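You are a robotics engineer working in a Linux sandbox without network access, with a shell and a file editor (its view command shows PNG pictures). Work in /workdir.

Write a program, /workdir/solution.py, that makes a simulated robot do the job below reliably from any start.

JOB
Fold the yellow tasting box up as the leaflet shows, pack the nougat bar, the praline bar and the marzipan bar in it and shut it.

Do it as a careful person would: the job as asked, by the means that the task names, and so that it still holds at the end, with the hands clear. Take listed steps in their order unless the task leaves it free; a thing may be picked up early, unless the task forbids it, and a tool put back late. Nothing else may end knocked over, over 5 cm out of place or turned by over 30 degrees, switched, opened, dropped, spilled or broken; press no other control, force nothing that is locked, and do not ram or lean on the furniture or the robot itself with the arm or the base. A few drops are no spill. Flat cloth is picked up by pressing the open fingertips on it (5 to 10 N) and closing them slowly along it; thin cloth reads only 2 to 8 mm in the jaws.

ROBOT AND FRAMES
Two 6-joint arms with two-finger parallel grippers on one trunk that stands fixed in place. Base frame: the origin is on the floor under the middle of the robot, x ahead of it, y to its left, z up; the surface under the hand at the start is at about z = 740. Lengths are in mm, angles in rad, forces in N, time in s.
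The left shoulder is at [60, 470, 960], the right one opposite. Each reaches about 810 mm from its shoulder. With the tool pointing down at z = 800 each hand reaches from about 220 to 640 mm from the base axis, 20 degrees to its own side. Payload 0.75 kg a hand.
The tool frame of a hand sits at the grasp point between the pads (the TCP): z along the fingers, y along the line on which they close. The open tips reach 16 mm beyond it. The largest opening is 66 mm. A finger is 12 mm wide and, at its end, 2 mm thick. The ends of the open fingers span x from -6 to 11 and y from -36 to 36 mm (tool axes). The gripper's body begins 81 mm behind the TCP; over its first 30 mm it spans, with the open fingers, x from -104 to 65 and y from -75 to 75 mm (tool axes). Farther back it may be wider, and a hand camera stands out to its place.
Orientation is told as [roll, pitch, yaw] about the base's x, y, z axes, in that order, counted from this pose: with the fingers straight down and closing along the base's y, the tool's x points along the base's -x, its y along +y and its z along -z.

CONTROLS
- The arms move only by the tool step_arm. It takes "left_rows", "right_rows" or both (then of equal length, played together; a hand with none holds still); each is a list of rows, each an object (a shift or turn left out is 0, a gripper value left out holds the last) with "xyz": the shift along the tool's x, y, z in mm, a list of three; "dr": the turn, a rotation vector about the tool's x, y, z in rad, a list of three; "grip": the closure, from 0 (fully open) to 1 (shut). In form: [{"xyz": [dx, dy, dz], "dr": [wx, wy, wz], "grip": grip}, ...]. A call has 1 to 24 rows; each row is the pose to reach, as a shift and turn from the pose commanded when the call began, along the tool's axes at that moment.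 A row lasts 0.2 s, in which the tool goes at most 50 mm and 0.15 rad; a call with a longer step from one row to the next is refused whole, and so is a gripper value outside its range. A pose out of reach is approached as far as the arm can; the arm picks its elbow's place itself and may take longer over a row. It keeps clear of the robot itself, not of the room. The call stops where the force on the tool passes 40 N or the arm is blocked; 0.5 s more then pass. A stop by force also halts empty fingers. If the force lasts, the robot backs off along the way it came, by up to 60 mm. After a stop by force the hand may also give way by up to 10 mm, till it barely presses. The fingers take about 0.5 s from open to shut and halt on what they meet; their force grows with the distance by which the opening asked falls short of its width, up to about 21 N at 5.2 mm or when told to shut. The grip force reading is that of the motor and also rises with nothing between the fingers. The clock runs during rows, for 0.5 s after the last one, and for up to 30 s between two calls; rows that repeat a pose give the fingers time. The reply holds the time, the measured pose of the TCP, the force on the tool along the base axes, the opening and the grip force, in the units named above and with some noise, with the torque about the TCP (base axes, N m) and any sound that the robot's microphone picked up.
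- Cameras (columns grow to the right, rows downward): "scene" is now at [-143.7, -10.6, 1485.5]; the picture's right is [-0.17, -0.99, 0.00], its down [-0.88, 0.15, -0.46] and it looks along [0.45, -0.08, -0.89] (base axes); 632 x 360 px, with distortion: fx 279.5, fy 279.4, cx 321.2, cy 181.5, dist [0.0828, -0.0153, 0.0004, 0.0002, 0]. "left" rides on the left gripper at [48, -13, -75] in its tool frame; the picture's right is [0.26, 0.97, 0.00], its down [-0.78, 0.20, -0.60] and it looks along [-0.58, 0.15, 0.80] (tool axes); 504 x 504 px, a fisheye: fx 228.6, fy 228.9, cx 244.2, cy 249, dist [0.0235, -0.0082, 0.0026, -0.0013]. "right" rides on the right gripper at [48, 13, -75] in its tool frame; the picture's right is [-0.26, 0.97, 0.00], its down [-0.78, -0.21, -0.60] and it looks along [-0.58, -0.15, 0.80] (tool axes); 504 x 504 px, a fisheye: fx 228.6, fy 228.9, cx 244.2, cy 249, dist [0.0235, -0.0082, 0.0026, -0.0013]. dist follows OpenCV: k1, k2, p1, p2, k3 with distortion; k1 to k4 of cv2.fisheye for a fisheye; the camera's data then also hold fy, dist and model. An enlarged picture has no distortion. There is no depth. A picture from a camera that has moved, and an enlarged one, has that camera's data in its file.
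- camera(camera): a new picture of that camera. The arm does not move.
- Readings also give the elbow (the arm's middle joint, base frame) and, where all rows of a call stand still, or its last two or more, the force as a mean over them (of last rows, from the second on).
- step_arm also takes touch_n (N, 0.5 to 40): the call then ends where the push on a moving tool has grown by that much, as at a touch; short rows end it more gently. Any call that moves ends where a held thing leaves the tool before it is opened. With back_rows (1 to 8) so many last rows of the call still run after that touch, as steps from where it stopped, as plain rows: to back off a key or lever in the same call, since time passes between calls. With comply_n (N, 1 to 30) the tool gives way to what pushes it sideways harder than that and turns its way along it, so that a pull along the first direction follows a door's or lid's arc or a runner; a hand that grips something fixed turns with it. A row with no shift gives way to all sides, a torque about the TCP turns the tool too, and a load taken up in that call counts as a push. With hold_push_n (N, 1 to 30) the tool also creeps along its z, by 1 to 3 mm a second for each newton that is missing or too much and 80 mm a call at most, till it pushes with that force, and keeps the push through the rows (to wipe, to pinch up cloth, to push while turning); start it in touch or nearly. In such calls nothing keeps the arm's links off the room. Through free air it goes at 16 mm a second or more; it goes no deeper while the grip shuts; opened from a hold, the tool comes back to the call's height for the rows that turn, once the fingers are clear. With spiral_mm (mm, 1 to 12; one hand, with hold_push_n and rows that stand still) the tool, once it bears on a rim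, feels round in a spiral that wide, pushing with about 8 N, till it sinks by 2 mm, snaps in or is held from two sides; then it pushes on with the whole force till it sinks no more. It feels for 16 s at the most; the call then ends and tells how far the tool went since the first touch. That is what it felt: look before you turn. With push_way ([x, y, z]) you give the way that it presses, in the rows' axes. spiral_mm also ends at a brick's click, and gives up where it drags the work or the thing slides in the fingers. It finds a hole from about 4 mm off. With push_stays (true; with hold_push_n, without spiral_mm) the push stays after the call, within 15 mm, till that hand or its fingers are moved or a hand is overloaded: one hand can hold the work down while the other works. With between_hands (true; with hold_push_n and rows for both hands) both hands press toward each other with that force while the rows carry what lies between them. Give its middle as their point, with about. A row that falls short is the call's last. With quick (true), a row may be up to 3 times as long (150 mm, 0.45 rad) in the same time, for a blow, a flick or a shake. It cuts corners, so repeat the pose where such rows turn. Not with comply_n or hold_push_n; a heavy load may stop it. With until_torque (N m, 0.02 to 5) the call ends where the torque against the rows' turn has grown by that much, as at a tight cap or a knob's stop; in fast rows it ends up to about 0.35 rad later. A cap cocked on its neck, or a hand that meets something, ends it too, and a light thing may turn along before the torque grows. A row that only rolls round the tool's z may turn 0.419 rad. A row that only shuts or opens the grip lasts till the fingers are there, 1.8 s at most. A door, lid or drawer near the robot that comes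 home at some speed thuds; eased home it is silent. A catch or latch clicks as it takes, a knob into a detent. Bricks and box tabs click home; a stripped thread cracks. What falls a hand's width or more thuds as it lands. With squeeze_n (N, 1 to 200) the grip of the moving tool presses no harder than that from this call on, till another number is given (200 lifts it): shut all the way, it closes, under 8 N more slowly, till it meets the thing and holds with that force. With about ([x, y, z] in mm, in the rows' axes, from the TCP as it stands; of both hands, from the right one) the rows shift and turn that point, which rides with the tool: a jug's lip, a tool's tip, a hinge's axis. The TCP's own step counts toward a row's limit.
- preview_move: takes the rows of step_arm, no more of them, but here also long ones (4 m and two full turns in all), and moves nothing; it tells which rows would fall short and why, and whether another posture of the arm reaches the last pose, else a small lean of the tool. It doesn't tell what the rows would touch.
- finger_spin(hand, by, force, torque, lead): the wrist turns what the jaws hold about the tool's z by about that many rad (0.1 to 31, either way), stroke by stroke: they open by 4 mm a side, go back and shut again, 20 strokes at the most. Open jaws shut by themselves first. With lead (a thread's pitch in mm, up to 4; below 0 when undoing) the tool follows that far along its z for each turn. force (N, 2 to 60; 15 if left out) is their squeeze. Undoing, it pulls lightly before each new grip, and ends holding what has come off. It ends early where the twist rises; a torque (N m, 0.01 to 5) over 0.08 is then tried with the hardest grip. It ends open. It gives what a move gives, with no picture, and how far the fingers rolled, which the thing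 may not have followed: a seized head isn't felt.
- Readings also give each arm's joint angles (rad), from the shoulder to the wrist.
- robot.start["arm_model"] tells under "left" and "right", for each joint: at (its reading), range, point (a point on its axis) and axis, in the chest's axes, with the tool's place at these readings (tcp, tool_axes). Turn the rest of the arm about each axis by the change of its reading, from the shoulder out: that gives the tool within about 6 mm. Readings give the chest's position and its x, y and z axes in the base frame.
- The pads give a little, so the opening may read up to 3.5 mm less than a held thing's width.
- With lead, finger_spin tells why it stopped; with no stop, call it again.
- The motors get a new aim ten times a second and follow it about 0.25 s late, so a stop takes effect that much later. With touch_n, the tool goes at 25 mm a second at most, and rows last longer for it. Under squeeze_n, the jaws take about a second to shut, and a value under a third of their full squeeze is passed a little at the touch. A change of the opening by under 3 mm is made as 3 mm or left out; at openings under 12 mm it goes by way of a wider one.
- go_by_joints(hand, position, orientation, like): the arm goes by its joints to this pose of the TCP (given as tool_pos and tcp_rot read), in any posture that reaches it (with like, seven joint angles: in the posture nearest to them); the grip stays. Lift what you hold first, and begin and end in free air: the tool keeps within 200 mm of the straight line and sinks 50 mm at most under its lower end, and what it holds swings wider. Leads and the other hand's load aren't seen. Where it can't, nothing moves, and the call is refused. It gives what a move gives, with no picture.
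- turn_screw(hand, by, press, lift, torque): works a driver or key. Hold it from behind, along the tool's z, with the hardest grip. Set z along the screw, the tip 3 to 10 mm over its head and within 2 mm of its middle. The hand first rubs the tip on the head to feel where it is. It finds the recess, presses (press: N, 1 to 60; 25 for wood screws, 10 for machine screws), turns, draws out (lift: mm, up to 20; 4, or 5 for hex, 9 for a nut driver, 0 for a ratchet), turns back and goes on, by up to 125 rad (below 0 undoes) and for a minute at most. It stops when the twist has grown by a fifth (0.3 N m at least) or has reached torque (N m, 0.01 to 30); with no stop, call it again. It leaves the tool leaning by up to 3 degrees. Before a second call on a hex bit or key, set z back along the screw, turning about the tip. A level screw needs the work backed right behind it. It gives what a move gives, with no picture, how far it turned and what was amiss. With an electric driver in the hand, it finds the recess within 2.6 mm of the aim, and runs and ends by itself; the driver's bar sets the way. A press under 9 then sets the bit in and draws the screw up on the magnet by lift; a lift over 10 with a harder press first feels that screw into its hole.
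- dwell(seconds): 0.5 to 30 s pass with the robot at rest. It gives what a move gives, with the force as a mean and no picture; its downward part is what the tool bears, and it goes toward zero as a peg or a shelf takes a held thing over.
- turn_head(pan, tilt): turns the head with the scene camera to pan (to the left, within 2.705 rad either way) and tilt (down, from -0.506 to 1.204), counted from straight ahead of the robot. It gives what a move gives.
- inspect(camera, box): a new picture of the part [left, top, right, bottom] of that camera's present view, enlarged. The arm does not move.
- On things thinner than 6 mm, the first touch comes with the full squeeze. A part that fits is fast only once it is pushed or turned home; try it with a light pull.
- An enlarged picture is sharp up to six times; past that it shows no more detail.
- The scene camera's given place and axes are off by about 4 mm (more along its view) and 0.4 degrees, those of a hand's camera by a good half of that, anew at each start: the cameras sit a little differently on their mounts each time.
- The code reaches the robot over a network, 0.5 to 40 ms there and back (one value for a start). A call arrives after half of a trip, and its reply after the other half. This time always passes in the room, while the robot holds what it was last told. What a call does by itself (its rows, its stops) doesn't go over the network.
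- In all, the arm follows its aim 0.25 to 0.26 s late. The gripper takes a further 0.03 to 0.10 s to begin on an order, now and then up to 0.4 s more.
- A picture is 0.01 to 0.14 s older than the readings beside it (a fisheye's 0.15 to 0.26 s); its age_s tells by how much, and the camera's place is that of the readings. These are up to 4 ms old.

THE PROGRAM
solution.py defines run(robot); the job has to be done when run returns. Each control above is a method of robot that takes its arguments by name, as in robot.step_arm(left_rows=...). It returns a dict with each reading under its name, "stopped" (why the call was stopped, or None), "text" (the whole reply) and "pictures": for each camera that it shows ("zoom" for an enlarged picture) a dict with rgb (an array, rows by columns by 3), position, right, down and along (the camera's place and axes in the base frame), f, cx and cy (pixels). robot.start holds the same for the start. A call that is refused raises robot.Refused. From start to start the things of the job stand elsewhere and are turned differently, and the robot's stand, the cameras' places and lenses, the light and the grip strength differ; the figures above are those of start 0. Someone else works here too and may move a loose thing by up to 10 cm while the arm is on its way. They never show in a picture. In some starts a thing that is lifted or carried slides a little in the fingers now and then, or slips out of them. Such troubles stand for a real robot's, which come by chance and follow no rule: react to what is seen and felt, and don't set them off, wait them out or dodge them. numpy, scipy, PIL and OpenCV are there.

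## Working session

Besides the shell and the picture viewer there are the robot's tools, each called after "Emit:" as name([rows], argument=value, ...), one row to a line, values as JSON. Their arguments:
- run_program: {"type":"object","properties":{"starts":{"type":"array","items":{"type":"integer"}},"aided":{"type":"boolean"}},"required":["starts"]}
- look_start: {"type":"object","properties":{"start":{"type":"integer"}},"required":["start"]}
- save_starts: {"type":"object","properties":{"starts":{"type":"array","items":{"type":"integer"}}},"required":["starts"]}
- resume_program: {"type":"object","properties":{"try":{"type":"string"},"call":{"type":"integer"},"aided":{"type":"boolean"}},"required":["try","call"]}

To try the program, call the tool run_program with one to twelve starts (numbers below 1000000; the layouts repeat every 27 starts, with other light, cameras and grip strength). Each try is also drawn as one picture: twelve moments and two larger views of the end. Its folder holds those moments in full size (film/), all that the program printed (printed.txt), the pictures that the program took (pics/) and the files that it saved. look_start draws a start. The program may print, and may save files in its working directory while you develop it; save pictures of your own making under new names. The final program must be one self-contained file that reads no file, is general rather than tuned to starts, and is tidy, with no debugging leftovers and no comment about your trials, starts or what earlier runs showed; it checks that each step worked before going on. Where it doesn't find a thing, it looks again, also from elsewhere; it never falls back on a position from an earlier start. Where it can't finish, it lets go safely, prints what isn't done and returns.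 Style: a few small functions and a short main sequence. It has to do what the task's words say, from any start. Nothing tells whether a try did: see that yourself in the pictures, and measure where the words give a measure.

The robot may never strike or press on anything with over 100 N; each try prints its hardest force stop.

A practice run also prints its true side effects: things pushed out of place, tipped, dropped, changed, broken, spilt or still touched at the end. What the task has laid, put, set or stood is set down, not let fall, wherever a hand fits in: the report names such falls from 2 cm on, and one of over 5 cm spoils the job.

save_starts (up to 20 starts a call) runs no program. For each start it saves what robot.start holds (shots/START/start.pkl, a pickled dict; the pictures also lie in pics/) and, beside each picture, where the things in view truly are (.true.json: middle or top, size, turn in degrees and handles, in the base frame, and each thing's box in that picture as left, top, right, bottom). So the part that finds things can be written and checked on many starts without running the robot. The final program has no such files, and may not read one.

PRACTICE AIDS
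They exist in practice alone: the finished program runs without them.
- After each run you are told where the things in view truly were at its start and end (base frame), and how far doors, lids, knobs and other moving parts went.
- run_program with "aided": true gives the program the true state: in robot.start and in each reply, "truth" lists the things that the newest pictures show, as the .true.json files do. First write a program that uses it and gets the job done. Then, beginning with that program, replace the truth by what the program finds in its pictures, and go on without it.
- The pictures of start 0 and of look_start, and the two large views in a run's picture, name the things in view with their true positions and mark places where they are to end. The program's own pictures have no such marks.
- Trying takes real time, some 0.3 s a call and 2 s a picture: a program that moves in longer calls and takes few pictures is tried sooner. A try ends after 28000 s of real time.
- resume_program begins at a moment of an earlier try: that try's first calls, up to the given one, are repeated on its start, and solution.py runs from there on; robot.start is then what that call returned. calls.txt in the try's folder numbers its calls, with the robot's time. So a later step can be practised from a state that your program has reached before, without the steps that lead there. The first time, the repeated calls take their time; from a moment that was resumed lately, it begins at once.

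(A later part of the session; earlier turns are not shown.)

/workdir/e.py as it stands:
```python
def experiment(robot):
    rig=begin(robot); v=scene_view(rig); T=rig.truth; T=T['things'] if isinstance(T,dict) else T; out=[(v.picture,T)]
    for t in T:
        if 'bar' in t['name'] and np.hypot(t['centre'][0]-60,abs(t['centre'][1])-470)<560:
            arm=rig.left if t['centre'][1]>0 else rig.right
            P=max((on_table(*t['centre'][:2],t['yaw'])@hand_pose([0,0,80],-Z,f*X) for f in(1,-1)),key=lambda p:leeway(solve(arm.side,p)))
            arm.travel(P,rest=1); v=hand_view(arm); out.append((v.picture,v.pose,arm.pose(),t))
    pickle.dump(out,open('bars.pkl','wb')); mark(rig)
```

View /workdir/m.png

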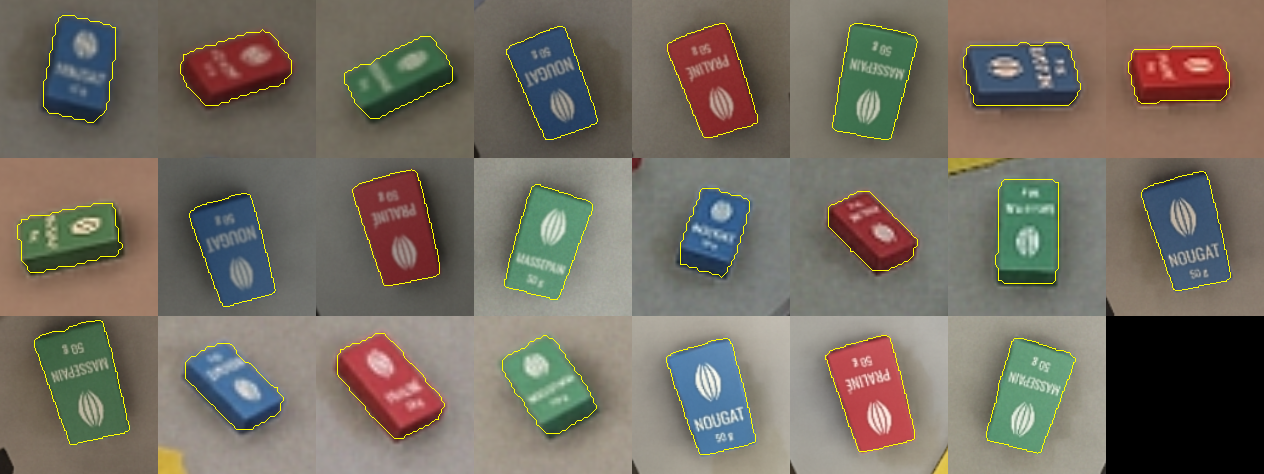

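```bash
cd /workdir && ls && cat mk.sh && wc -l src/*.py dev.py x.py e.py e064.py && cat src/a_head.py src/b_arm.py
```

```text
__pycache__
an.py
an2.py
cal.pkl
dev.py
e.py
e064.py
last.sh
lib.py
lib0.py
m.png
m2.png
mk.sh
mont.py
pics
rect.py
rect_raw.png
runs
shots
show.py
solution.py
src
src_old1
start0
stiff.py
t.py
tmpvis.py
top.py
vis0.py
x.py
#!/bin/sh
cd /workdir; cat src/*.py dev.py $EXTRA e.py > solution.py; python3 -m py_compile solution.py
   76 src/a_head.py
  211 src/b_arm.py
   90 src/c_see.py
  185 src/d_box.py
  138 src/e_find.py
   19 src/h_main.py
   64 dev.py
  241 x.py
    8 e.py
   16 e064.py
 1048 total
"""Fold the tasting box, pack the three bars and shut it, with two soft-jointed arms."""
import re
from types import SimpleNamespace

import cv2
import numpy as np
from scipy.optimize import least_squares
from scipy.spatial.transform import Rotation

# Lengths are in mm. Poses are 4 x 4 matrices. A hand's frame has the tool's axes and its
# origin between the fingertips.
X, Y, Z = np.eye(3)
TABLE = 740.0
TIP = np.array([3.3, 0.0, 15.2])  # from the TCP


class Trouble(Exception):
    """A step did not work and cannot be put right."""


# ---------------------------------------------------------------- geometry

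def unit(v):
    return np.asarray(v, float) / np.linalg.norm(v)


def shift(*v):
    m = np.eye(4)
    m[:3, 3] = np.ravel(v)
    return m


def turn(vector, about=(0, 0, 0)):
    """The turn by a rotation vector about a point."""
    m = np.eye(4)
    m[:3, :3] = cv2.Rodrigues(np.asarray(vector, float))[0]
    m[:3, 3] = about - m[:3, :3] @ about
    return m


def spin(axis, degrees, about=(0, 0, 0)):
    return turn(unit(axis) * np.radians(degrees), about)


def inv(m):
    return np.linalg.inv(m)


def rotvec(m):
    return Rotation.from_matrix(m[:3, :3]).as_rotvec()


def apply(m, points):
    return np.asarray(points, float) @ m[:3, :3].T + m[:3, 3]


def between(a, b, t):
    m = turn(rotvec(b @ inv(a)) * t) @ a
    m[:3, 3] = a[:3, 3] + t * (b[:3, 3] - a[:3, 3])
    return m


def hand_pose(point, along, across, part=(0, 0, 0)):
    """The hand pose with its fingers along `along`, its y near `across` and `part` at `point`."""
    z = unit(along)
    x = unit(np.cross(across, z))
    m = shift(point)
    m[:3, :3] = np.column_stack([x, np.cross(z, x), z])
    return m @ shift(-np.asarray(part, float))


def lean(tilt, heading):
    """Straight down, leant by `tilt` degrees toward `heading` degrees."""
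    t, h = np.radians([tilt, heading])
    return np.array([np.sin(t) * np.cos(h), np.sin(t) * np.sin(h), -np.cos(t)])



# ---------------------------------------------------------------- arms

LOW = np.array([-3.0, -1.75, 0.30, -2.95, 0.12, -2.95])
HIGH = np.array([3.0, 1.17, 3.05, 2.95, 2.10, 2.95])
BODY = np.array([(20, 75, -90), (20, -75, -90), (-20, 75, -90), (-20, -75, -90), (62, 0, -90), (-107, 25, -97),
                 (-107, -25, -97)])  # the outermost corners of a gripper's body
STIFFNESS = np.array([43, 265, 227, 10, 37, 10]) * 1e3  # N mm a radian
# How far the command leads each joint against its friction, going forward and going back.
LEAD_FORWARD = np.array([3, 10, 11, 4, 4, 5]) * 1e-3
LEAD_BACK = np.array([-3, -32, -9, -4, -6, -5]) * 1e-3


def links(side, q):
    """The frames of the six joints and of the hand; side is 1 on the right, -1 on the left."""
    steps = (shift(60, -470 * side, 960) @ turn(Z * side * q[0]), turn(Y * q[1]),
             shift(60, 0, 300) @ turn(Y * q[2]), shift(0, 0, 300) @ turn(Z * side * q[3]),
             turn(Y * q[4]), turn(Z * side * q[5]), shift(200 * Z + TIP))
    frames = [steps[0]]
    for step in steps[1:]:
        frames.append(frames[-1] @ step)
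    return frames


def joint_axes(side, q):
    """The direction of each joint's axis and a point on it."""
    frames = links(side, q)[:6]
    return (np.array([m[:3, :3] @ a for m, a in zip(frames, (Z * side, Y, Y, Z * side, Y, Z * side))]),
            np.array([m[:3, 3] for m in frames]))


def jacobian(side, q, point):
    axes, pivots = joint_axes(side, q)
    return np.cross(axes, point - pivots).T


def solve(side, pose):
    """The joint angles for a hand pose, with the elbow up and the wrist bent forward."""
    w = apply(pose, -200 * Z - TIP) - [60, -470 * side, 960]
    upper, crook = np.hypot(60, 300), np.arctan2(60, 300)
    d = min(np.linalg.norm(w), upper + 299.9)
    waist = np.arctan2(w[1], w[0])
    shoulder = (np.arctan2(np.hypot(w[0], w[1]), w[2]) - crook
                - np.arccos((upper ** 2 + d ** 2 - 300 ** 2) / (2 * upper * d)))
    elbow = np.pi + crook - np.arccos((upper ** 2 + 300 ** 2 - d ** 2) / (600 * upper))
    m = inv(turn(Z * waist) @ turn(Y * (shoulder + elbow))) @ pose
    return np.array([side * waist, shoulder, elbow, side * np.arctan2(m[1, 2], m[0, 2]),
                     np.arccos(np.clip(m[2, 2], -1, 1)), side * np.arctan2(m[2, 1], -m[2, 0])])


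def leeway(q):
    """How far the joints are from the nearest of their limits."""
    return min((q - LOW).min(), (HIGH - q).min())


def headroom(pose):
    """How far the gripper's body is above the table."""
    return apply(pose, BODY)[:, 2].min() - TABLE


def short_steps(rows):
    """The hands' commands row by row after the first, with rows put in where a step is too long."""
    result = []
    for old, new in zip(rows, rows[1:]):
        pairs = [(a, b, gap) for (a, _), (b, gap) in zip(old, new)]
        count = 1 + int(max(max(np.linalg.norm(b[:3, 3] - a[:3, 3]) / 46, np.linalg.norm(rotvec(b @ inv(a))) / 0.145)
                            for a, b, _ in pairs))
        result += [[(between(a, b, (i + 1) / count), gap) for a, b, gap in pairs] for i in range(count)]
    return result


class Arm:
    """One arm. Goals are true hand poses; `error` is the joints' true angle less their reading.

    A path is a list of (joint goal, strain, opening); the strain is the extra command that makes
    the soft joints push with a force.
    """

    def __init__(self, rig, name):
        self.rig, self.name, self.side = rig, name, 1 if name == "right" else -1
        self.error, self.opening = np.zeros(6), self.gap()
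        self.take_readings()

    def take_readings(self):
        """At the start and after a stop the robot's command is the pose that it reads."""
        self.command, self.goal = self.read_pose(), self.read_joints()
        self.lead, self.strain = np.zeros(6), np.zeros(6)

    def read_pose(self):
        reply = self.rig.reply
        m = shift(reply[self.name + "_tool_pos"])
        m[:3, :3] = Rotation.from_euler("xyz", reply[self.name + "_tcp_rot"]).as_matrix() * [-1, 1, -1]
        return m @ shift(TIP)

    def read_joints(self):
        return solve(self.side, self.read_pose())

    def pose(self):
        """Where the hand is."""
        return links(self.side, self.read_joints() + self.error)[-1]

    def aim(self):
        """Where the hand was last sent."""
        return links(self.side, self.goal + self.error)[-1]

    def gap(self):
        return self.rig.reply[self.name + "_finger_gap"]

    def line(self, poses, speed=80, forces=(0, 0, 0), part=(0, 0, 0), gaps=None):
        """The path along straight lines through the poses, `part` pushing with a force at each."""
        path, a, start, opening = [], self.aim(), self.strain, self.opening
        gaps = np.broadcast_to(opening if gaps is None else gaps, len(poses))
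        for b, force, gap in zip(poses, np.broadcast_to(forces, (len(poses), 3)), gaps):
            end = force @ jacobian(self.side, solve(self.side, b), apply(b, part)) / STIFFNESS
            length = np.linalg.norm(b[:3, 3] - a[:3, 3]) + 250 * np.abs(end - start).max()
            count = int(max(length / (0.2 * speed), np.linalg.norm(rotvec(b @ inv(a))) / min(0.13, speed / 600))) + 1
            for t in np.arange(1, count + 1) / count:
                path.append((solve(self.side, between(a, b, t)) - self.error, start + t * (end - start),
                             opening + t * (gap - opening)))
            a, start, opening = b, end, gap
        return path

    def swing(self, pose, gap=None):
        """The path on which the fingertips go straight to the pose and the wrist's joints turn evenly."""
        first, last = self.goal + self.error, solve(self.side, pose)
        a, b = self.aim()[:3, 3], pose[:3, 3]
        count = int(max(np.linalg.norm(b - a) / 40, np.abs(last - first)[3:].max() / 0.13)) + 1
        joints = np.linspace(first, last, count + 1)
        for q, point in zip(joints[:-1], np.linspace(a, b, count + 1)):
            for _ in range(4):
                tip = links(self.side, q)[-1][:3, 3]
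                j = jacobian(self.side, q, tip)[:, :3]
                q[:3] += np.linalg.solve(j.T @ j + 400 * np.eye(3), j.T @ (point - tip))
        return [(q - self.error, np.zeros(6), self.opening if gap is None else gap) for q in joints[1:]]

    def commands(self, path):
        """The poses and openings to command for a path, each joint led by its friction."""
        if (min(leeway(row[0]) for row in path) < min(0, leeway(self.goal) - 0.01)
                or min(headroom(links(self.side, row[0] + self.error)[-1]) for row in path) < 5):
            raise Trouble(f"the {self.name} hand cannot reach there")
        track = []
        for q, strain, self.opening in path:
            step = q + strain - self.goal - self.strain
            share = np.clip(np.abs(step) / 0.002, 0, 1)
            self.lead += share * (np.where(step > 0, LEAD_FORWARD, LEAD_BACK) - self.lead)
            self.goal, self.strain = q, strain
            track.append((links(self.side, q + strain + self.lead)[-1], self.opening))
        return track

    def move(self, *poses, speed=80, forces=(0, 0, 0), part=(0, 0, 0), gaps=None, **options):
        return self.rig.play({self: self.line(poses, speed, forces, part, gaps)}, **options)

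    def settle(self):
        """Makes up for what the free hand still lacks of its goal."""
        for _ in range(3):
            if np.linalg.norm(self.aim()[:3, 3] - self.pose()[:3, 3]) < 2:
                break
            self.lead += np.clip(self.goal - self.read_joints(), -0.02, 0.02)
            self.jaws(self.opening, rows=1)

    def nudge(self, *v, **options):
        return self.move(shift(*v) @ self.aim(), **options)

    def travel(self, pose, gap=None, **options):
        return self.rig.play({self: self.swing(pose, gap)}, **options)

    def jaws(self, gap, rows=3, **options):
        return self.rig.play({self: [(self.goal, self.strain, gap)] * rows}, **options)


class Rig:
    """The robot with its latest readings."""

    def __init__(self, robot):
        self.robot, self.reply = robot, robot.start
        self.left, self.right = Arm(self, "left"), Arm(self, "right")

    def call(self, control, **arguments):
        reply = getattr(self.robot, control)(**arguments)
        if "left_tool_pos" in reply:
            self.reply = reply
        return reply

    def send(self, arms, steps, options):
        rows = {}
        for arm, track in zip(arms, zip(*steps)):
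            moves = [(shift(TIP) @ inv(arm.command) @ m @ shift(-TIP), gap) for m, gap in track]
            rows[arm.name + "_rows"] = [dict(xyz=m[:3, 3].tolist(), dr=rotvec(m).tolist(),
                                             grip=float(np.clip(1 - gap / 66, 0, 1))) for m, gap in moves]
            arm.command = track[-1][0]
        return self.call("step_arm", **rows, **options)

    def play(self, paths, rest=0, **options):
        """Runs paths, one for each arm given, side by side, and rests for so many rows."""
        count = max(len(path) for path in paths.values()) + rest
        steps = list(zip(*[arm.commands(path + path[-1:] * (count - len(path))) for arm, path in paths.items()]))
        while steps:
            steps = short_steps([[(arm.command, 0) for arm in paths]] + steps)
            reply = self.send(paths, steps[:24], options)
            slipped = re.search(r"row (\d+).*left the tool", reply["stopped"] or "")
            short = max(map(float, re.findall(r"short by ([\d.]+) mm", reply["text"])), default=0)
            if slipped:
                for arm in paths:
                    arm.command = arm.read_pose()
            elif reply["stopped"] or short > 3:
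                for arm in paths:
                    arm.take_readings()
                raise Trouble(f"a move fell short: {reply['stopped'] or 'out of reach'}")
            steps = steps[max(int(slipped[1]) - 1, 1) if slipped else 24:]
        return reply
```

```bash
cd /workdir && cat src/c_see.py src/d_box.py
```

```text
# ---------------------------------------------------------------- pictures

def camera_pose(picture):
    m = shift(picture["position"])
    m[:3, :3] = np.column_stack([picture["right"], picture["down"], picture["along"]])
    u, _, v = np.linalg.svd(m[:3, :3])
    m[:3, :3] = u @ v
    return m


def project(picture, points):
    """The pixels of points given in the camera's frame."""
    r = np.hypot(points[..., 0], points[..., 1]) + 1e-9
    k = picture.get("dist", [0, 0, 0, 0])
    if picture.get("model") == "fisheye":
        t = np.arctan2(r, points[..., 2])
        t = t * (1 + k[0] * t ** 2 + k[1] * t ** 4 + k[2] * t ** 6 + k[3] * t ** 8)
    else:
        t = r / np.maximum(points[..., 2], 1e-3)
        t = t * (1 + k[0] * t ** 2 + k[1] * t ** 4)
    return np.stack([picture["cx"] + picture["f"] * t / r * points[..., 0],
                     picture["cy"] + picture.get("fy", picture["f"]) * t / r * points[..., 1]], -1)


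def sample(image, pixels):
    pixels = pixels.astype(np.float32)
    return cv2.remap(image, pixels[..., 0], pixels[..., 1], cv2.INTER_LINEAR)


def peaks(strength, offsets, width):
    """For each row, the offset and height of the best peak, near ones being preferred."""
    k = np.argmax(strength * np.exp(-(offsets / width) ** 2 / 2), 1).clip(1, len(offsets) - 2)
    a, b, c = (strength[np.arange(len(k)), k + i] for i in (-1, 0, 1))
    return offsets[k] + (offsets[1] - offsets[0]) / 2 * np.clip((a - c) / (a - 2 * b + c - 1e-6), -1, 1), b


def robust_step(jacobian, misses, weights, scale, prior, drift):
    """Least squares that discount outliers; `prior` holds the step to -`drift`."""
    step = np.zeros(jacobian.shape[1])
    for widen in (3, 2, 1, 1, 1):
        w = weights / (1 + ((misses - jacobian @ step) / (widen * scale)) ** 2) ** 2
        information = jacobian.T @ (jacobian * w[:, None])
        step = np.linalg.solve(information + prior, jacobian.T @ (w * misses) - prior @ drift)
    return step, w, information


FINGER = [4.7, 0.02, 1.635, 0.422, 0.084]


def finger_outline(gap):
    """Points along the fingertips' outline as the hand's camera sees it, their directions and insides."""
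    w, inner, outer, flare, toe = FINGER
    edges = (((w, inner, 0), (-w, inner, 0), 0.15), ((w, outer, 0), (w + 9.7, outer + 30 * flare, -30), 0.08),
             ((-w, inner, 0), (-w - 9.7, inner + 30 * toe, -30), 0.08))
    points, tangents, insides = [], [], []
    for side in (1, -1):
        for a, b, margin in edges:
            a, b, c = ((np.array(p) + [0, gap / 2, 0]) * [1, side, 1] for p in (a, b, (0, 3, -10)))
            for t in np.linspace(margin, 1 - margin, 12):
                points.append(a + t * (b - a))
                tangents.append(unit(b - a))
                insides.append(c)
    return np.array(points), np.array(tangents), np.array(insides)


def outward(picture, points, tangents, insides):
    """The pixels of edge points and the unit normals that point away from their insides."""
    pixels = project(picture, points)
    d = project(picture, points + 0.1 * tangents) - pixels
    normals = d[:, ::-1] * [1, -1] / (np.linalg.norm(d, axis=1, keepdims=True) + 1e-9)
    return pixels, normals * np.sign(((pixels - project(picture, insides)) * normals).sum(1, keepdims=True))


def find_mount(picture, mount, gap):
    """The camera's place on its hand, corrected by where it sees the open fingertips."""
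    light = cv2.GaussianBlur(np.log(picture["rgb"].mean(2, dtype=np.float32) + 20), (0, 0), 0.7)
    points, tangents, insides = finger_outline(gap)
    for reach in (25, 20, 12, 6, 3, 2, 2):
        view = inv(mount)
        pixels, normals = outward(picture, apply(view, points), tangents @ view[:3, :3].T, apply(view, insides))
        offsets = np.arange(-reach - 0.5, reach + 0.6, 0.5)
        profile = sample(light, pixels[:, None] + offsets[:, None] * normals[:, None])
        misses, height = peaks(profile[:, 2:] - profile[:, :-2], offsets[1:-1], reach)
        jacobian = np.stack([((project(picture, apply(view, points - 0.1 * e)) - pixels) * normals).sum(1) * 10
                             for e in np.eye(3)], 1)
        step, w, _ = robust_step(jacobian, misses, 1.0 * (height > 0.08), max(reach / 4, 0.6), np.eye(3) * 0.01, np.zeros(3))
        mount = shift(step) @ mount
    return mount, w.mean()



# ---------------------------------------------------------------- the box

# The box's frame lies on the table under the middle of the base, x to its right side and y to
# its lid. Each panel has its parent and its outline in the flat blank, counter-clockwise; the
# outline's last two corners are the ends of its crease.
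CARD = 3.0
PANELS = {
    "base": (None, [(-81.5, -61.5), (81.5, -61.5), (81.5, 61.5), (-81.5, 61.5)]),
    "front wall": ("base", [(-82.5, -98.5), (82.5, -98.5), (82.5, -61.5), (-82.5, -61.5)]),
    "wall top": ("front wall", [(-78.5, -104.8), (78.5, -104.8), (78.5, -98.5), (-78.5, -98.5)]),
    "inner wall": ("wall top", [(-75.5, -139.5), (-62.5, -139.5), (-61, -142.5), (-28.5, -142.5), (-27, -139.5),
                                (27, -139.5), (28.5, -142.5), (61, -142.5), (62.5, -139.5), (75.5, -139.5),
                                (78.5, -104.8), (-78.5, -104.8)]),
    "back wall": ("base", [(82.5, 99.7), (-82.5, 99.7), (-82.5, 61.5), (82.5, 61.5)]),
    "lid": ("back wall", [(77.5, 211.6), (-77.5, 211.6), (-77.5, 99.7), (77.5, 99.7)]),
    "lid flap": ("lid", [(60.5, 242), (-60.5, 242), (-72.5, 211.6), (72.5, 211.6)]),
    "right side": ("base", [(118.3, -58.3), (118.3, 59.3), (81.5, 59.3), (81.5, -58.3)]),
    "right front ear": ("right side", [(84, -104.8), (106, -104.8), (116, -85), (116, -58.3), (84, -58.3)]),
    "right back ear": ("right side", [(116, 84), (106.5, 103.5), (84, 103.5), (84, 59.3), (116, 59.3)]),
    "right lid wing": ("lid", [(84, 108.3), (89.5, 111.5), (97.5, 121), (105.8, 137.5), (105.8, 195), (76, 206.5), (76, 105.5)]),
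}
PANELS.update({name.replace("right", "left"): (parent.replace("right", "left"),
                                               [(-x, y) for x, y in outline[-3::-1] + outline[:-3:-1]])
               for name, (parent, outline) in PANELS.items() if "right" in name})
NAMES = list(PANELS)
SLOTS = [[(x, -56.5), (x, -52), (x + 36.5, -52), (x + 36.5, -56.5)] for x in (-63, 26.5)]


def crease(name):
    """The middle of a panel's crease in the flat blank, and the axis about which it folds up."""
    a, b = (np.array([x, y, CARD / 2]) for x, y in PANELS[name][1][-2:])
    return (a + b) / 2, unit(b - a)


def lineage(name):
    return [name] + lineage(PANELS[name][0]) if name else []


def edge_marks():
    """Points along all outlines: their places, directions, panels, and the crease each lies on, if any."""
    marks = []
    for name, outline in [(name, outline) for name, (_, outline) in PANELS.items()] + [("base", s) for s in SLOTS]:
        corners = np.column_stack([outline, np.full(len(outline), CARD / 2)])
        joined = [n for n in NAMES[1:] if name in (n, PANELS[n][0])]
        for a, b in zip(corners, np.roll(corners, -1, 0)):
            count = int(np.linalg.norm(b - a) / 4)
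            for t in (np.arange(count) + 0.5) / max(count, 1):
                p = a + t * (b - a)
                on = [n for n in joined if np.linalg.norm(np.cross(p - crease(n)[0], crease(n)[1])) < 2
                      and abs(unit(b - a) @ crease(n)[1]) > 0.99
                      and np.linalg.norm(p - crease(n)[0]) < np.linalg.norm(crease(n)[0][:2] - PANELS[n][1][-1]) + 2]
                marks.append((p, unit(b - a), NAMES.index(name), NAMES.index(on[0]) if on else 0))
    return [np.array(column) for column in zip(*marks)]


MARKS = edge_marks()
MOVES = np.array([[n in lineage(name) for n in NAMES[1:]] for name in NAMES])


class Box:
    """The box's pose and the angle of each crease in degrees, as far as they are known."""

    def __init__(self, pose):
        self.pose, self.angles = pose, dict.fromkeys(NAMES, 0.0)
        self.lid_down = False  # pressed on its lid, the box lifts its tray

    def frames(self):
        """For each panel, what takes its points from the flat blank to the robot's frame."""
        point, axis = crease("back wall")
        frames = {"base": self.pose @ spin(axis, -self.angles["back wall"] * self.lid_down, point)}
        for name in NAMES[1:]:
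            point, axis = crease(name)
            frames[name] = frames[PANELS[name][0]] @ spin(axis, self.angles[name], point)
        return frames

    def outlines(self):
        """All outline points in the robot's frame, and how the panel of each is turned."""
        frames = np.array(list(self.frames().values()))[MARKS[2]]
        return np.einsum("nij,nj->ni", frames[:, :3, :3], MARKS[0]) + frames[:, :3, 3], frames[:, :3, :3]

    def way(self, *vector):
        """A direction or a force, from the box's frame to the robot's."""
        return self.pose[:3, :3] @ np.ravel(vector)

    def hands(self, along, across, part=(0, 0, 0)):
        """What gives the pose of a hand, turned like this, whose `part` is at a point of the box's frame."""
        return lambda *point: self.pose @ hand_pose(np.ravel(point), along, across, part)

    def visible_edges(self, eye):
        """The outline points of the faces turned to the eye: places, directions, insides, panels."""
        _, directions, panels, creases = MARKS
        points, turns = self.outlines()
        facing = ((eye - points) * turns[:, :, 2]).sum(1) / np.linalg.norm(eye - points, axis=1)
        points = points + np.sign(facing)[:, None] * turns[:, :, 2] * CARD / 2
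        folded = np.array(list(self.angles.values()))[creases] > 50
        seen = (np.abs(facing) > 0.12) & ((creases == 0) | (folded & (facing < 0)))
        for i, (frame, (_, outline)) in enumerate(zip(self.frames().values(), PANELS.values())):
            p, e = apply(inv(frame), points) - Z * CARD / 2, apply(inv(frame), eye) - Z * CARD / 2
            t = p[:, 2] / (p[:, 2] - e[2] + 1e-9)
            hit = p[:, :2] + t[:, None] * (e[:2] - p[:, :2])
            hull = cv2.convexHull(np.float32(outline))[:, 0]
            sides = np.roll(hull, -1, 0) - hull
            inside = ((hit[:, None, 1] - hull[:, 1]) * sides[:, 0] - (hit[:, None, 0] - hull[:, 0]) * sides[:, 1]
                      > -np.linalg.norm(sides, axis=1)).all(1)
            seen &= ~(inside & (t > 0) & (t < 1) & (panels != i))
        tangents = np.einsum("nij,nj->ni", turns, directions)
        return points[seen], tangents[seen], (points + np.cross(turns[:, :, 2], tangents))[seen], panels[seen]


class View:
    """A picture made ready for finding the edges of yellow card."""

    def __init__(self, picture, pose):
        rgb = cv2.GaussianBlur(picture["rgb"].astype(np.float32), (0, 0), 0.7)
        self.picture, self.pose = picture, pose
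        self.yellow = np.clip(np.log((np.minimum(rgb[..., 0], rgb[..., 1]) + 12) / (rgb[..., 2] + 12)), 0, 1.1)
        self.light = rgb.max(2)
        self.card = self.yellow > 0.6
        self.dark = ~self.card & (self.light < 0.45 * np.percentile(np.r_[self.light[self.card], 160], 70))

    def pixels(self, points):
        return project(self.picture, apply(inv(self.pose), points))

    def misfit(self, box):
        """The areas where the box's shape and the yellow in the picture differ, and where both are."""
        shape = np.zeros(self.card.shape, np.uint8)
        for frame, (_, outline) in zip(box.frames().values(), PANELS.values()):
            corners = np.column_stack([outline, np.full(len(outline), CARD / 2)])
            rim = np.linspace(corners, np.roll(corners, -1, 0), 8, endpoint=False, axis=1).reshape(-1, 3)
            cv2.fillPoly(shape, [np.int32(self.pixels(apply(frame, rim)).round())], 1)
        near = cv2.dilate(shape, np.ones((41, 41), np.uint8)) > 0
        return (((shape > 0) != self.card) & near & ~self.dark).sum(), ((shape > 0) & self.card).sum()

    def match(self, box, reach):
        """For each outline point in view, how far outside of it the card ends in the picture."""
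        points, tangents, insides, panels = box.visible_edges(self.pose[:3, 3])
        view = inv(self.pose)
        local = apply(view, points)
        pixels, normals = outward(self.picture, local, tangents @ view[:3, :3].T, apply(view, insides))
        height, width = self.light.shape
        shown = (np.abs(pixels - [width / 2, height / 2]) < [width / 2 - 4, height / 2 - 4]).all(1) & (local[:, 2] > 15)
        if not shown.any():
            raise Trouble("the box is not in view")
        points, local, pixels, normals, panels = (a[shown] for a in (points, local, pixels, normals, panels))
        offsets = np.arange(-reach - 4, reach + 4.1, 0.5)
        line = pixels[:, None] + offsets[:, None] * normals[:, None]
        yellow, light = sample(self.yellow, line), sample(self.light, line)
        hidden = (light[:, 16:] < 0.45 * light[:, :-16]) & (light[:, 16:] < 75) & (yellow[:, 16:] < 0.25)
        drop = (yellow[:, 7:-9] - yellow[:, 9:-7]) * (yellow[:, 4:-12] > 0.55) * ~hidden
        misses, strength = peaks(drop, offsets[8:-8], reach)
        slopes = np.stack([((project(self.picture, local + 0.1 * e) - pixels) * normals).sum(1) * 10
                           for e in view[:3, :3].T], 1)
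        return SimpleNamespace(points=points, panels=panels, pixels=pixels, slopes=slopes, misses=misses,
                               found=strength > 0.08, covered=(yellow.max(1) < 0.3) & (light.max(1) < 75))


def fit_box(view, box, arm=None, slip=4.0, bend=3.0, reaches=(20, 12, 8, 5, 3, 3)):
    """Refines the box's pose and angles, and the errors of the arm that bears the camera.

    `slip` tells in mm how far the box may have slid, `bend` in degrees how far a crease may be off.
    """
    spread = np.r_[slip, slip, np.radians(slip / 3), np.radians(np.broadcast_to(bend, len(NAMES) - 1)), [0.015] * 6]
    prior, total = np.diag(4 / spread ** 2), np.zeros(len(spread))
    for reach in reaches:
        m, frames = view.match(box, reach), box.frames()
        axes = [Z] + [frames[n][:3, :3] @ crease(n)[1] for n in NAMES[1:]]
        pivots = [box.pose[:3, 3]] + [apply(frames[n], crease(n)[0]) for n in NAMES[1:]]
        joints, points = joint_axes(arm.side, arm.read_joints() + arm.error) if arm else np.zeros((2, 6, 3))
        turns = (np.cross(np.r_[axes, -joints], m.points[:, None] - np.r_[pivots, points]) * m.slopes[:, None]).sum(2)
        turns[:, 1:-6] *= MOVES[m.panels] - box.lid_down * MOVES[NAMES.index("back wall")] * 1
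        step, _, information = robust_step(np.c_[m.slopes[:, :2], turns], m.misses, 1.0 * m.found,
                                           max(reach / 3, 0.8), prior * max(1, reach / 4) ** 2, total)
        total += step
        box.pose = shift(*step[:2], 0) @ turn(Z * step[2], box.pose[:3, 3]) @ box.pose
        for name, change in zip(NAMES[1:], np.degrees(step[3:-6])):
            box.angles[name] += change
        if arm:
            arm.error = arm.error + step[-6:]
            view.pose = arm.pose() @ arm.mount
    m = view.match(box, 3)
    m.good = m.found & (np.abs(m.misses) < 1.5)
    m.doubt = np.sqrt(np.diag(np.linalg.inv(information + prior)))
    return m
```

```bash
cd /workdir && cat src/e_find.py src/h_main.py dev.py
```

```text
# ---------------------------------------------------------------- finding things

MIDDLE = np.array([0, 50, 0])  # of the flat blank, in the box's frame
BAR = np.array([(x, y, z) for x in (-18, 18) for y in (-32, 32) for z in (0, 20)])
WRAPPERS = {"nougat": (-0.8, -0.42, 0), "praline": (0, -0.8, -0.62), "marzipan": (-0.45, 0, -0.1)}  # log colours


def on_table(x, y, degrees=0):
    return shift(x, y, TABLE) @ spin(Z, degrees)


def scene_view(rig, point=(450, 0, TABLE), half=640):
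    """An enlarged scene picture that shows `half` mm to either side of a point."""
    local = apply(inv(camera_pose(rig.scene)), point)
    middle, size = project(rig.scene, local), np.array([1, 0.6]) * half * rig.scene["f"] / local[2]
    picture = rig.call("inspect", camera="scene", box=[*(middle - size), *(middle + size)])["pictures"]["zoom"]
    return View(picture, camera_pose(picture))


def hand_view(arm):
    return View(arm.rig.call("camera", camera=arm.name)["pictures"][arm.name], arm.pose() @ arm.mount)


def agrees(view, box):
    differ, both = view.misfit(box)
    return differ < 0.2 * both


def search_box(view, box):
    """Tries the box, folded as it is, all over the table and leaves it where it fits the picture best."""
    points = apply(inv(box.pose), box.outlines()[0][::8]) - MIDDLE
    cover = cv2.blur(np.float32(view.card + 0.4 * view.dark), (7, 7))
    places = np.mgrid[250:680:14, -350:350:14, TABLE:TABLE + 1].reshape(3, -1).T
    tries = []
    for yaw in range(0, 360, 8):
        scores = sample(cover, view.pixels(places[:, None] + apply(spin(Z, yaw), points))).mean(1)
        tries.append((scores.max(), shift(places[scores.argmax()]) @ spin(Z, yaw) @ shift(-MIDDLE)))
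    fits = []
    for _, box.pose in sorted(tries, key=lambda t: -t[0])[:8]:
        fit_box(view, box, slip=20, bend=0.01)
        fits.append((view.misfit(box)[0], box.pose))
    box.pose = min(fits, key=lambda f: f[0])[1]


def measure(view, box, name):
    """Sets a crease to the angle at which its panel fits the picture best."""
    moving = MOVES[:, NAMES.index(name) - 1]

    def cost(angle):
        box.angles[name] = angle
        m = view.match(box, 3)
        own, good = moving[m.panels] & ~m.covered, m.found & (np.abs(m.misses) < 2)
        return view.misfit(box)[0] / 12 - (own & good).sum() + 0.3 * (own & ~good).sum()

    box.angles[name] = min(np.arange(0.0, 116, 3), key=cost)


def survey(rig, *creases):
    """Finds the box with the scene camera and measures the named creases."""
    box = rig.box
    for _ in range(2):
        view = scene_view(rig, apply(box.pose, MIDDLE + 25 * Z), 300)
        fit_box(view, box, slip=10, bend=0.01)
        for name in creases:
            measure(view, box, name)
        fit_box(view, box, reaches=(5, 3, 3))
        if agrees(view, box):
            return
        search_box(scene_view(rig), box)
    raise Trouble("the box is not found")


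def look(arm, slip=4.0):
    """Corrects the hand's place against the box by the hand's own camera."""
    box, view = arm.rig.box, hand_view(arm)
    before = arm.error, box.pose, dict(box.angles)
    fit_box(view, box, arm, slip, 1.5, (30, 20, 12, 8, 5, 3, 3))
    if not agrees(view, box):
        arm.error, box.pose, box.angles = before
        raise Trouble("the box is not as it was")


def fit_bar(view, outline, rise):
    """The bar whose shape fits an outline in the picture, and by how many mm it misses it.

    `rise` tells how far in mm the camera's height may be off.
    """
    ways = np.array([(np.cos(a), np.sin(a)) for a in np.arange(16) * np.pi / 8]).T
    seen = (outline @ ways).max(0)
    scale = 50 / (seen[:8] + seen[8:]).mean()

    def pose(p):
        return shift(0, 0, p[3]) @ on_table(*p[:3])

    def misses(p):
        return np.r_[((view.pixels(apply(pose(p), BAR)) @ ways).max(0) - seen) * scale, p[3] / rise]

    start = least_squares(lambda p: view.pixels([*p, TABLE + 10]) - outline.mean(0), view.pose[:2, 3] + 1).x
    best = min((least_squares(misses, [*start, yaw, 0]) for yaw in (0, 60, 120)), key=lambda fit: fit.cost)
    return pose(best.x), np.sqrt(best.cost / 8)


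def find_bar(view, name, near=(450, 0), within=560, rise=0.1):
    """The pose of a bar that the picture shows near a place, or None."""
    logs = np.log(cv2.GaussianBlur(view.picture["rgb"].astype(np.float32), (0, 0), 0.8) + 12)
    hue = logs - np.median(logs[~view.dark & (view.yellow < 0.45)], 0)
    hue, wrapper = hue - hue.mean(2, keepdims=True), WRAPPERS[name] - np.mean(WRAPPERS[name])
    along = hue @ unit(wrapper)
    mask = np.uint8((along > 0.3 * np.linalg.norm(wrapper)) & (along > 0.8 * np.linalg.norm(hue, axis=2)))
    blobs = cv2.findContours(cv2.morphologyEx(mask, cv2.MORPH_CLOSE, np.ones((5, 5))), cv2.RETR_EXTERNAL,
                             cv2.CHAIN_APPROX_NONE)[0]
    fits = [fit_bar(view, blob[:, 0], rise) for blob in sorted(blobs, key=len)[-4:] if len(blob) > 40]
    fits = [(miss, pose) for pose, miss in fits if miss < 3 and np.linalg.norm(pose[:2, 3] - near) < within]
    return min(fits, key=lambda f: f[0])[1] if fits else None


def in_the_way(x, y):
    """Whether the box or the hands will pass low over a point of the table."""
    return ((abs(y) < 130) | (abs(y) < 205) & (x < 590) | (np.hypot(x - 445, y) < 220)
            | (abs(x - 385) < 45) & (y > -240) & (y < 275))


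def free_spot(view, near, barred=lambda x, y: False):
    """A place on bare table for a bar, in easy reach and not far from `near`."""
    x, y, z = np.mgrid[250:750:4, -620:620:4, TABLE:TABLE + 1][..., 0]
    logs = np.log(sample(view.picture["rgb"], view.pixels(np.stack([x, y, z], -1))).astype(np.float32) + 12)
    slope = cv2.morphologyEx(cv2.blur(logs, (3, 3)), cv2.MORPH_GRADIENT, np.ones((3, 3))).mean(2)
    plain = slope < max(0.05, 3 * np.median(slope))
    patches = cv2.connectedComponents(np.uint8(plain), connectivity=4)[1]
    table = patches == np.bincount(patches[plain & (abs(y) < 400) & (x < 650)]).argmax()
    room = 4 * cv2.distanceTransform(np.pad(np.uint8(table & (barred(x, y) == 0)), 1), cv2.DIST_L2, 5)[1:-1, 1:-1]
    room[(np.hypot(x - 60, abs(y) - 470) > 550) | (near[1] * np.sign(y) < -80)] = 0
    best = np.argmax(10 * np.minimum(room, 70) - np.hypot(x - near[0], y - near[1]))
    if room.flat[best] < 35:
        raise Trouble("there is no room to put a bar down")
    return on_table(x.flat[best], y.flat[best])


# ---------------------------------------------------------------- the job

def park(*arms):
    """Takes the hands out of the scene camera's way."""
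    arms[0].rig.play({arm: arm.swing(hand_pose([300, -400 * arm.side, 980], -Z, Y), 66) for arm in arms})


def begin(robot):
    rig = Rig(robot)
    for arm in rig.left, rig.right:
        picture = robot.start["pictures"][arm.name]
        arm.mount = find_mount(picture, inv(arm.read_pose()) @ camera_pose(picture), arm.gap())[0]
    park(rig.left, rig.right)
    rig.call("turn_head", pan=0, tilt=0.9)
    rig.scene = rig.call("camera", camera="scene")["pictures"]["scene"]
    rig.box = Box(on_table(450, 0))
    return rig

# ---------------------------------------------------------------- DEV ONLY
import pickle, copy, time, traceback
np.set_printoptions(precision=1,suppress=True,linewidth=200)
_L=open('log.txt','w'); _S={}; _N=[0]; _T0=time.time()
def log(*a): _L.write(f'#{_N[0]} '+' '.join(str(x) for x in a)+'\n'); _L.flush()
_call=Rig.call
def _c(self,control,**k):
    r=_call(self,control,**k); _N[0]+=1
    if 'truth' in r and r.get('pictures'): self.truth=r['truth']
    for l in r['text'].split('\n'):
        if any(w in l for w in('sound','heard','short','click','clear')): log('TXT',l)
    _keep(self)
    return r
Rig.call=_c
def _keep(rig):
    st={k:v for k,v in rig.__dict__.items() if k not in('robot','left','right','reply','view')}
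    if 'scene' in st: st['scene']={k:v for k,v in st['scene'].items() if k!='rgb'}
    if isinstance(st.get('box'),Box): st['box']=dict(st['box'].__dict__)
    _S[_N[0]]=copy.deepcopy((st,[{k:v for k,v in a.__dict__.items() if k!='rig'} for a in(rig.left,rig.right)],{k:v for k,v in rig.reply.items() if k not in('pictures','truth')}))
def mark(rig,tag=''):
    _keep(rig); log('MARK',tag,'t',rig.reply['time_s'],'real',int(time.time()-_T0))
def resume(robot,run,n):
    import glob
    st,arms,reply=pickle.load(open(glob.glob(f'/workdir/runs/{run}*/state.pkl')[0],'rb'))[n]
    rig=Rig.__new__(Rig); rig.__dict__.update(st); rig.robot=robot; rig.reply=reply; _N[0]=n
    if isinstance(st.get('box'),dict): rig.box=Box.__new__(Box); rig.box.lid_down=False; rig.box.__dict__.update(st['box'])
    for nm,d in zip(('left','right'),arms):
        a=Arm.__new__(Arm); a.__dict__.update(d); a.rig=rig; setattr(rig,nm,a); a.__dict__.setdefault('strain',np.zeros(6)); a.__dict__.setdefault('opening',a.gap())
    return rig
def truth(rig,tag=''):
    T=getattr(rig,'truth',None) or rig.robot.start.get('truth')
    if T is None: return
    if isinstance(T,dict): T=T['things']
    o=[];A={}
    for t in T:
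        n=t['name'].replace('yellow tasting box','').strip()
        if n=='': o.append(f"{t['centre'][0]:.0f},{t['centre'][1]:.0f},{t['yaw']:.0f}"+(f" tilt {t['tilt']}" if t['tilt'] else '')); A['box']=t
        elif 'now' in t:
            A[n]=t['now']
            if abs(t['now'])>1.5: o.append(f"{short(n)}={t['now']:.0f}")
    log('  TRUE',tag,' '.join(o)); return A
def show(arm,B,tag='',part=(0,0,0)):
    log(tag,arm.name,'at',apply(inv(B)@arm.pose(),part),'aim',apply(inv(B)@arm.aim(),part),'gap',arm.gap())
def zoom(rig,p,w=70):
    if not hasattr(rig,'P'): rig.P={k:v for k,v in rig.call('camera',camera='scene')['pictures']['scene'].items() if k!='rgb'}
    P=rig.P; d=np.array(p)-P['position']; z=d@P['along']
    u,v=P['cx']+P['f']*(d@P['right'])/z, P['cy']+P['f']*(d@P['down'])/z
    return rig.call('inspect',camera='scene',box=[u-w,v-w*.57,u+w,v+w*.57])['pictures']['zoom']
def run(robot):
    try: experiment(robot)
    except Exception: log('EXC',[(f.name,f.lineno) for f in traceback.extract_tb(__import__('sys').exc_info()[2])][1:],repr(__import__('sys').exc_info()[1])[:300])
    pickle.dump(_S,open('state.pkl','wb'))

def short(n): return {'right side':'RS','left side':'LS','lid':'lid','lid flap':'flap'}.get(n) or ''.join(w[0] for w in n.split()).upper()
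def state(box): return f"{box.pose[0,3]:.0f},{box.pose[1,3]:.0f},{np.degrees(np.arctan2(box.pose[1,0],box.pose[0,0])):.0f} "+' '.join(f'{short(k)}={v:.0f}' for k,v in box.angles.items() if abs(v)>3)
def overlay(view,m):
    im=view.picture['rgb'].copy()
    for p,g in zip(m.pixels,m.good): cv2.circle(im,tuple(int(round(v)) for v in p),1,(0,0,255) if g else (255,0,0),-1)
    cv2.imwrite(f'v{_N[0]:03d}.jpg',im[:,:,::-1])
def adopt(rig):
    A=truth(rig)
    for k,v in A.items():
        if k in rig.box.angles: rig.box.angles[k]=v
```

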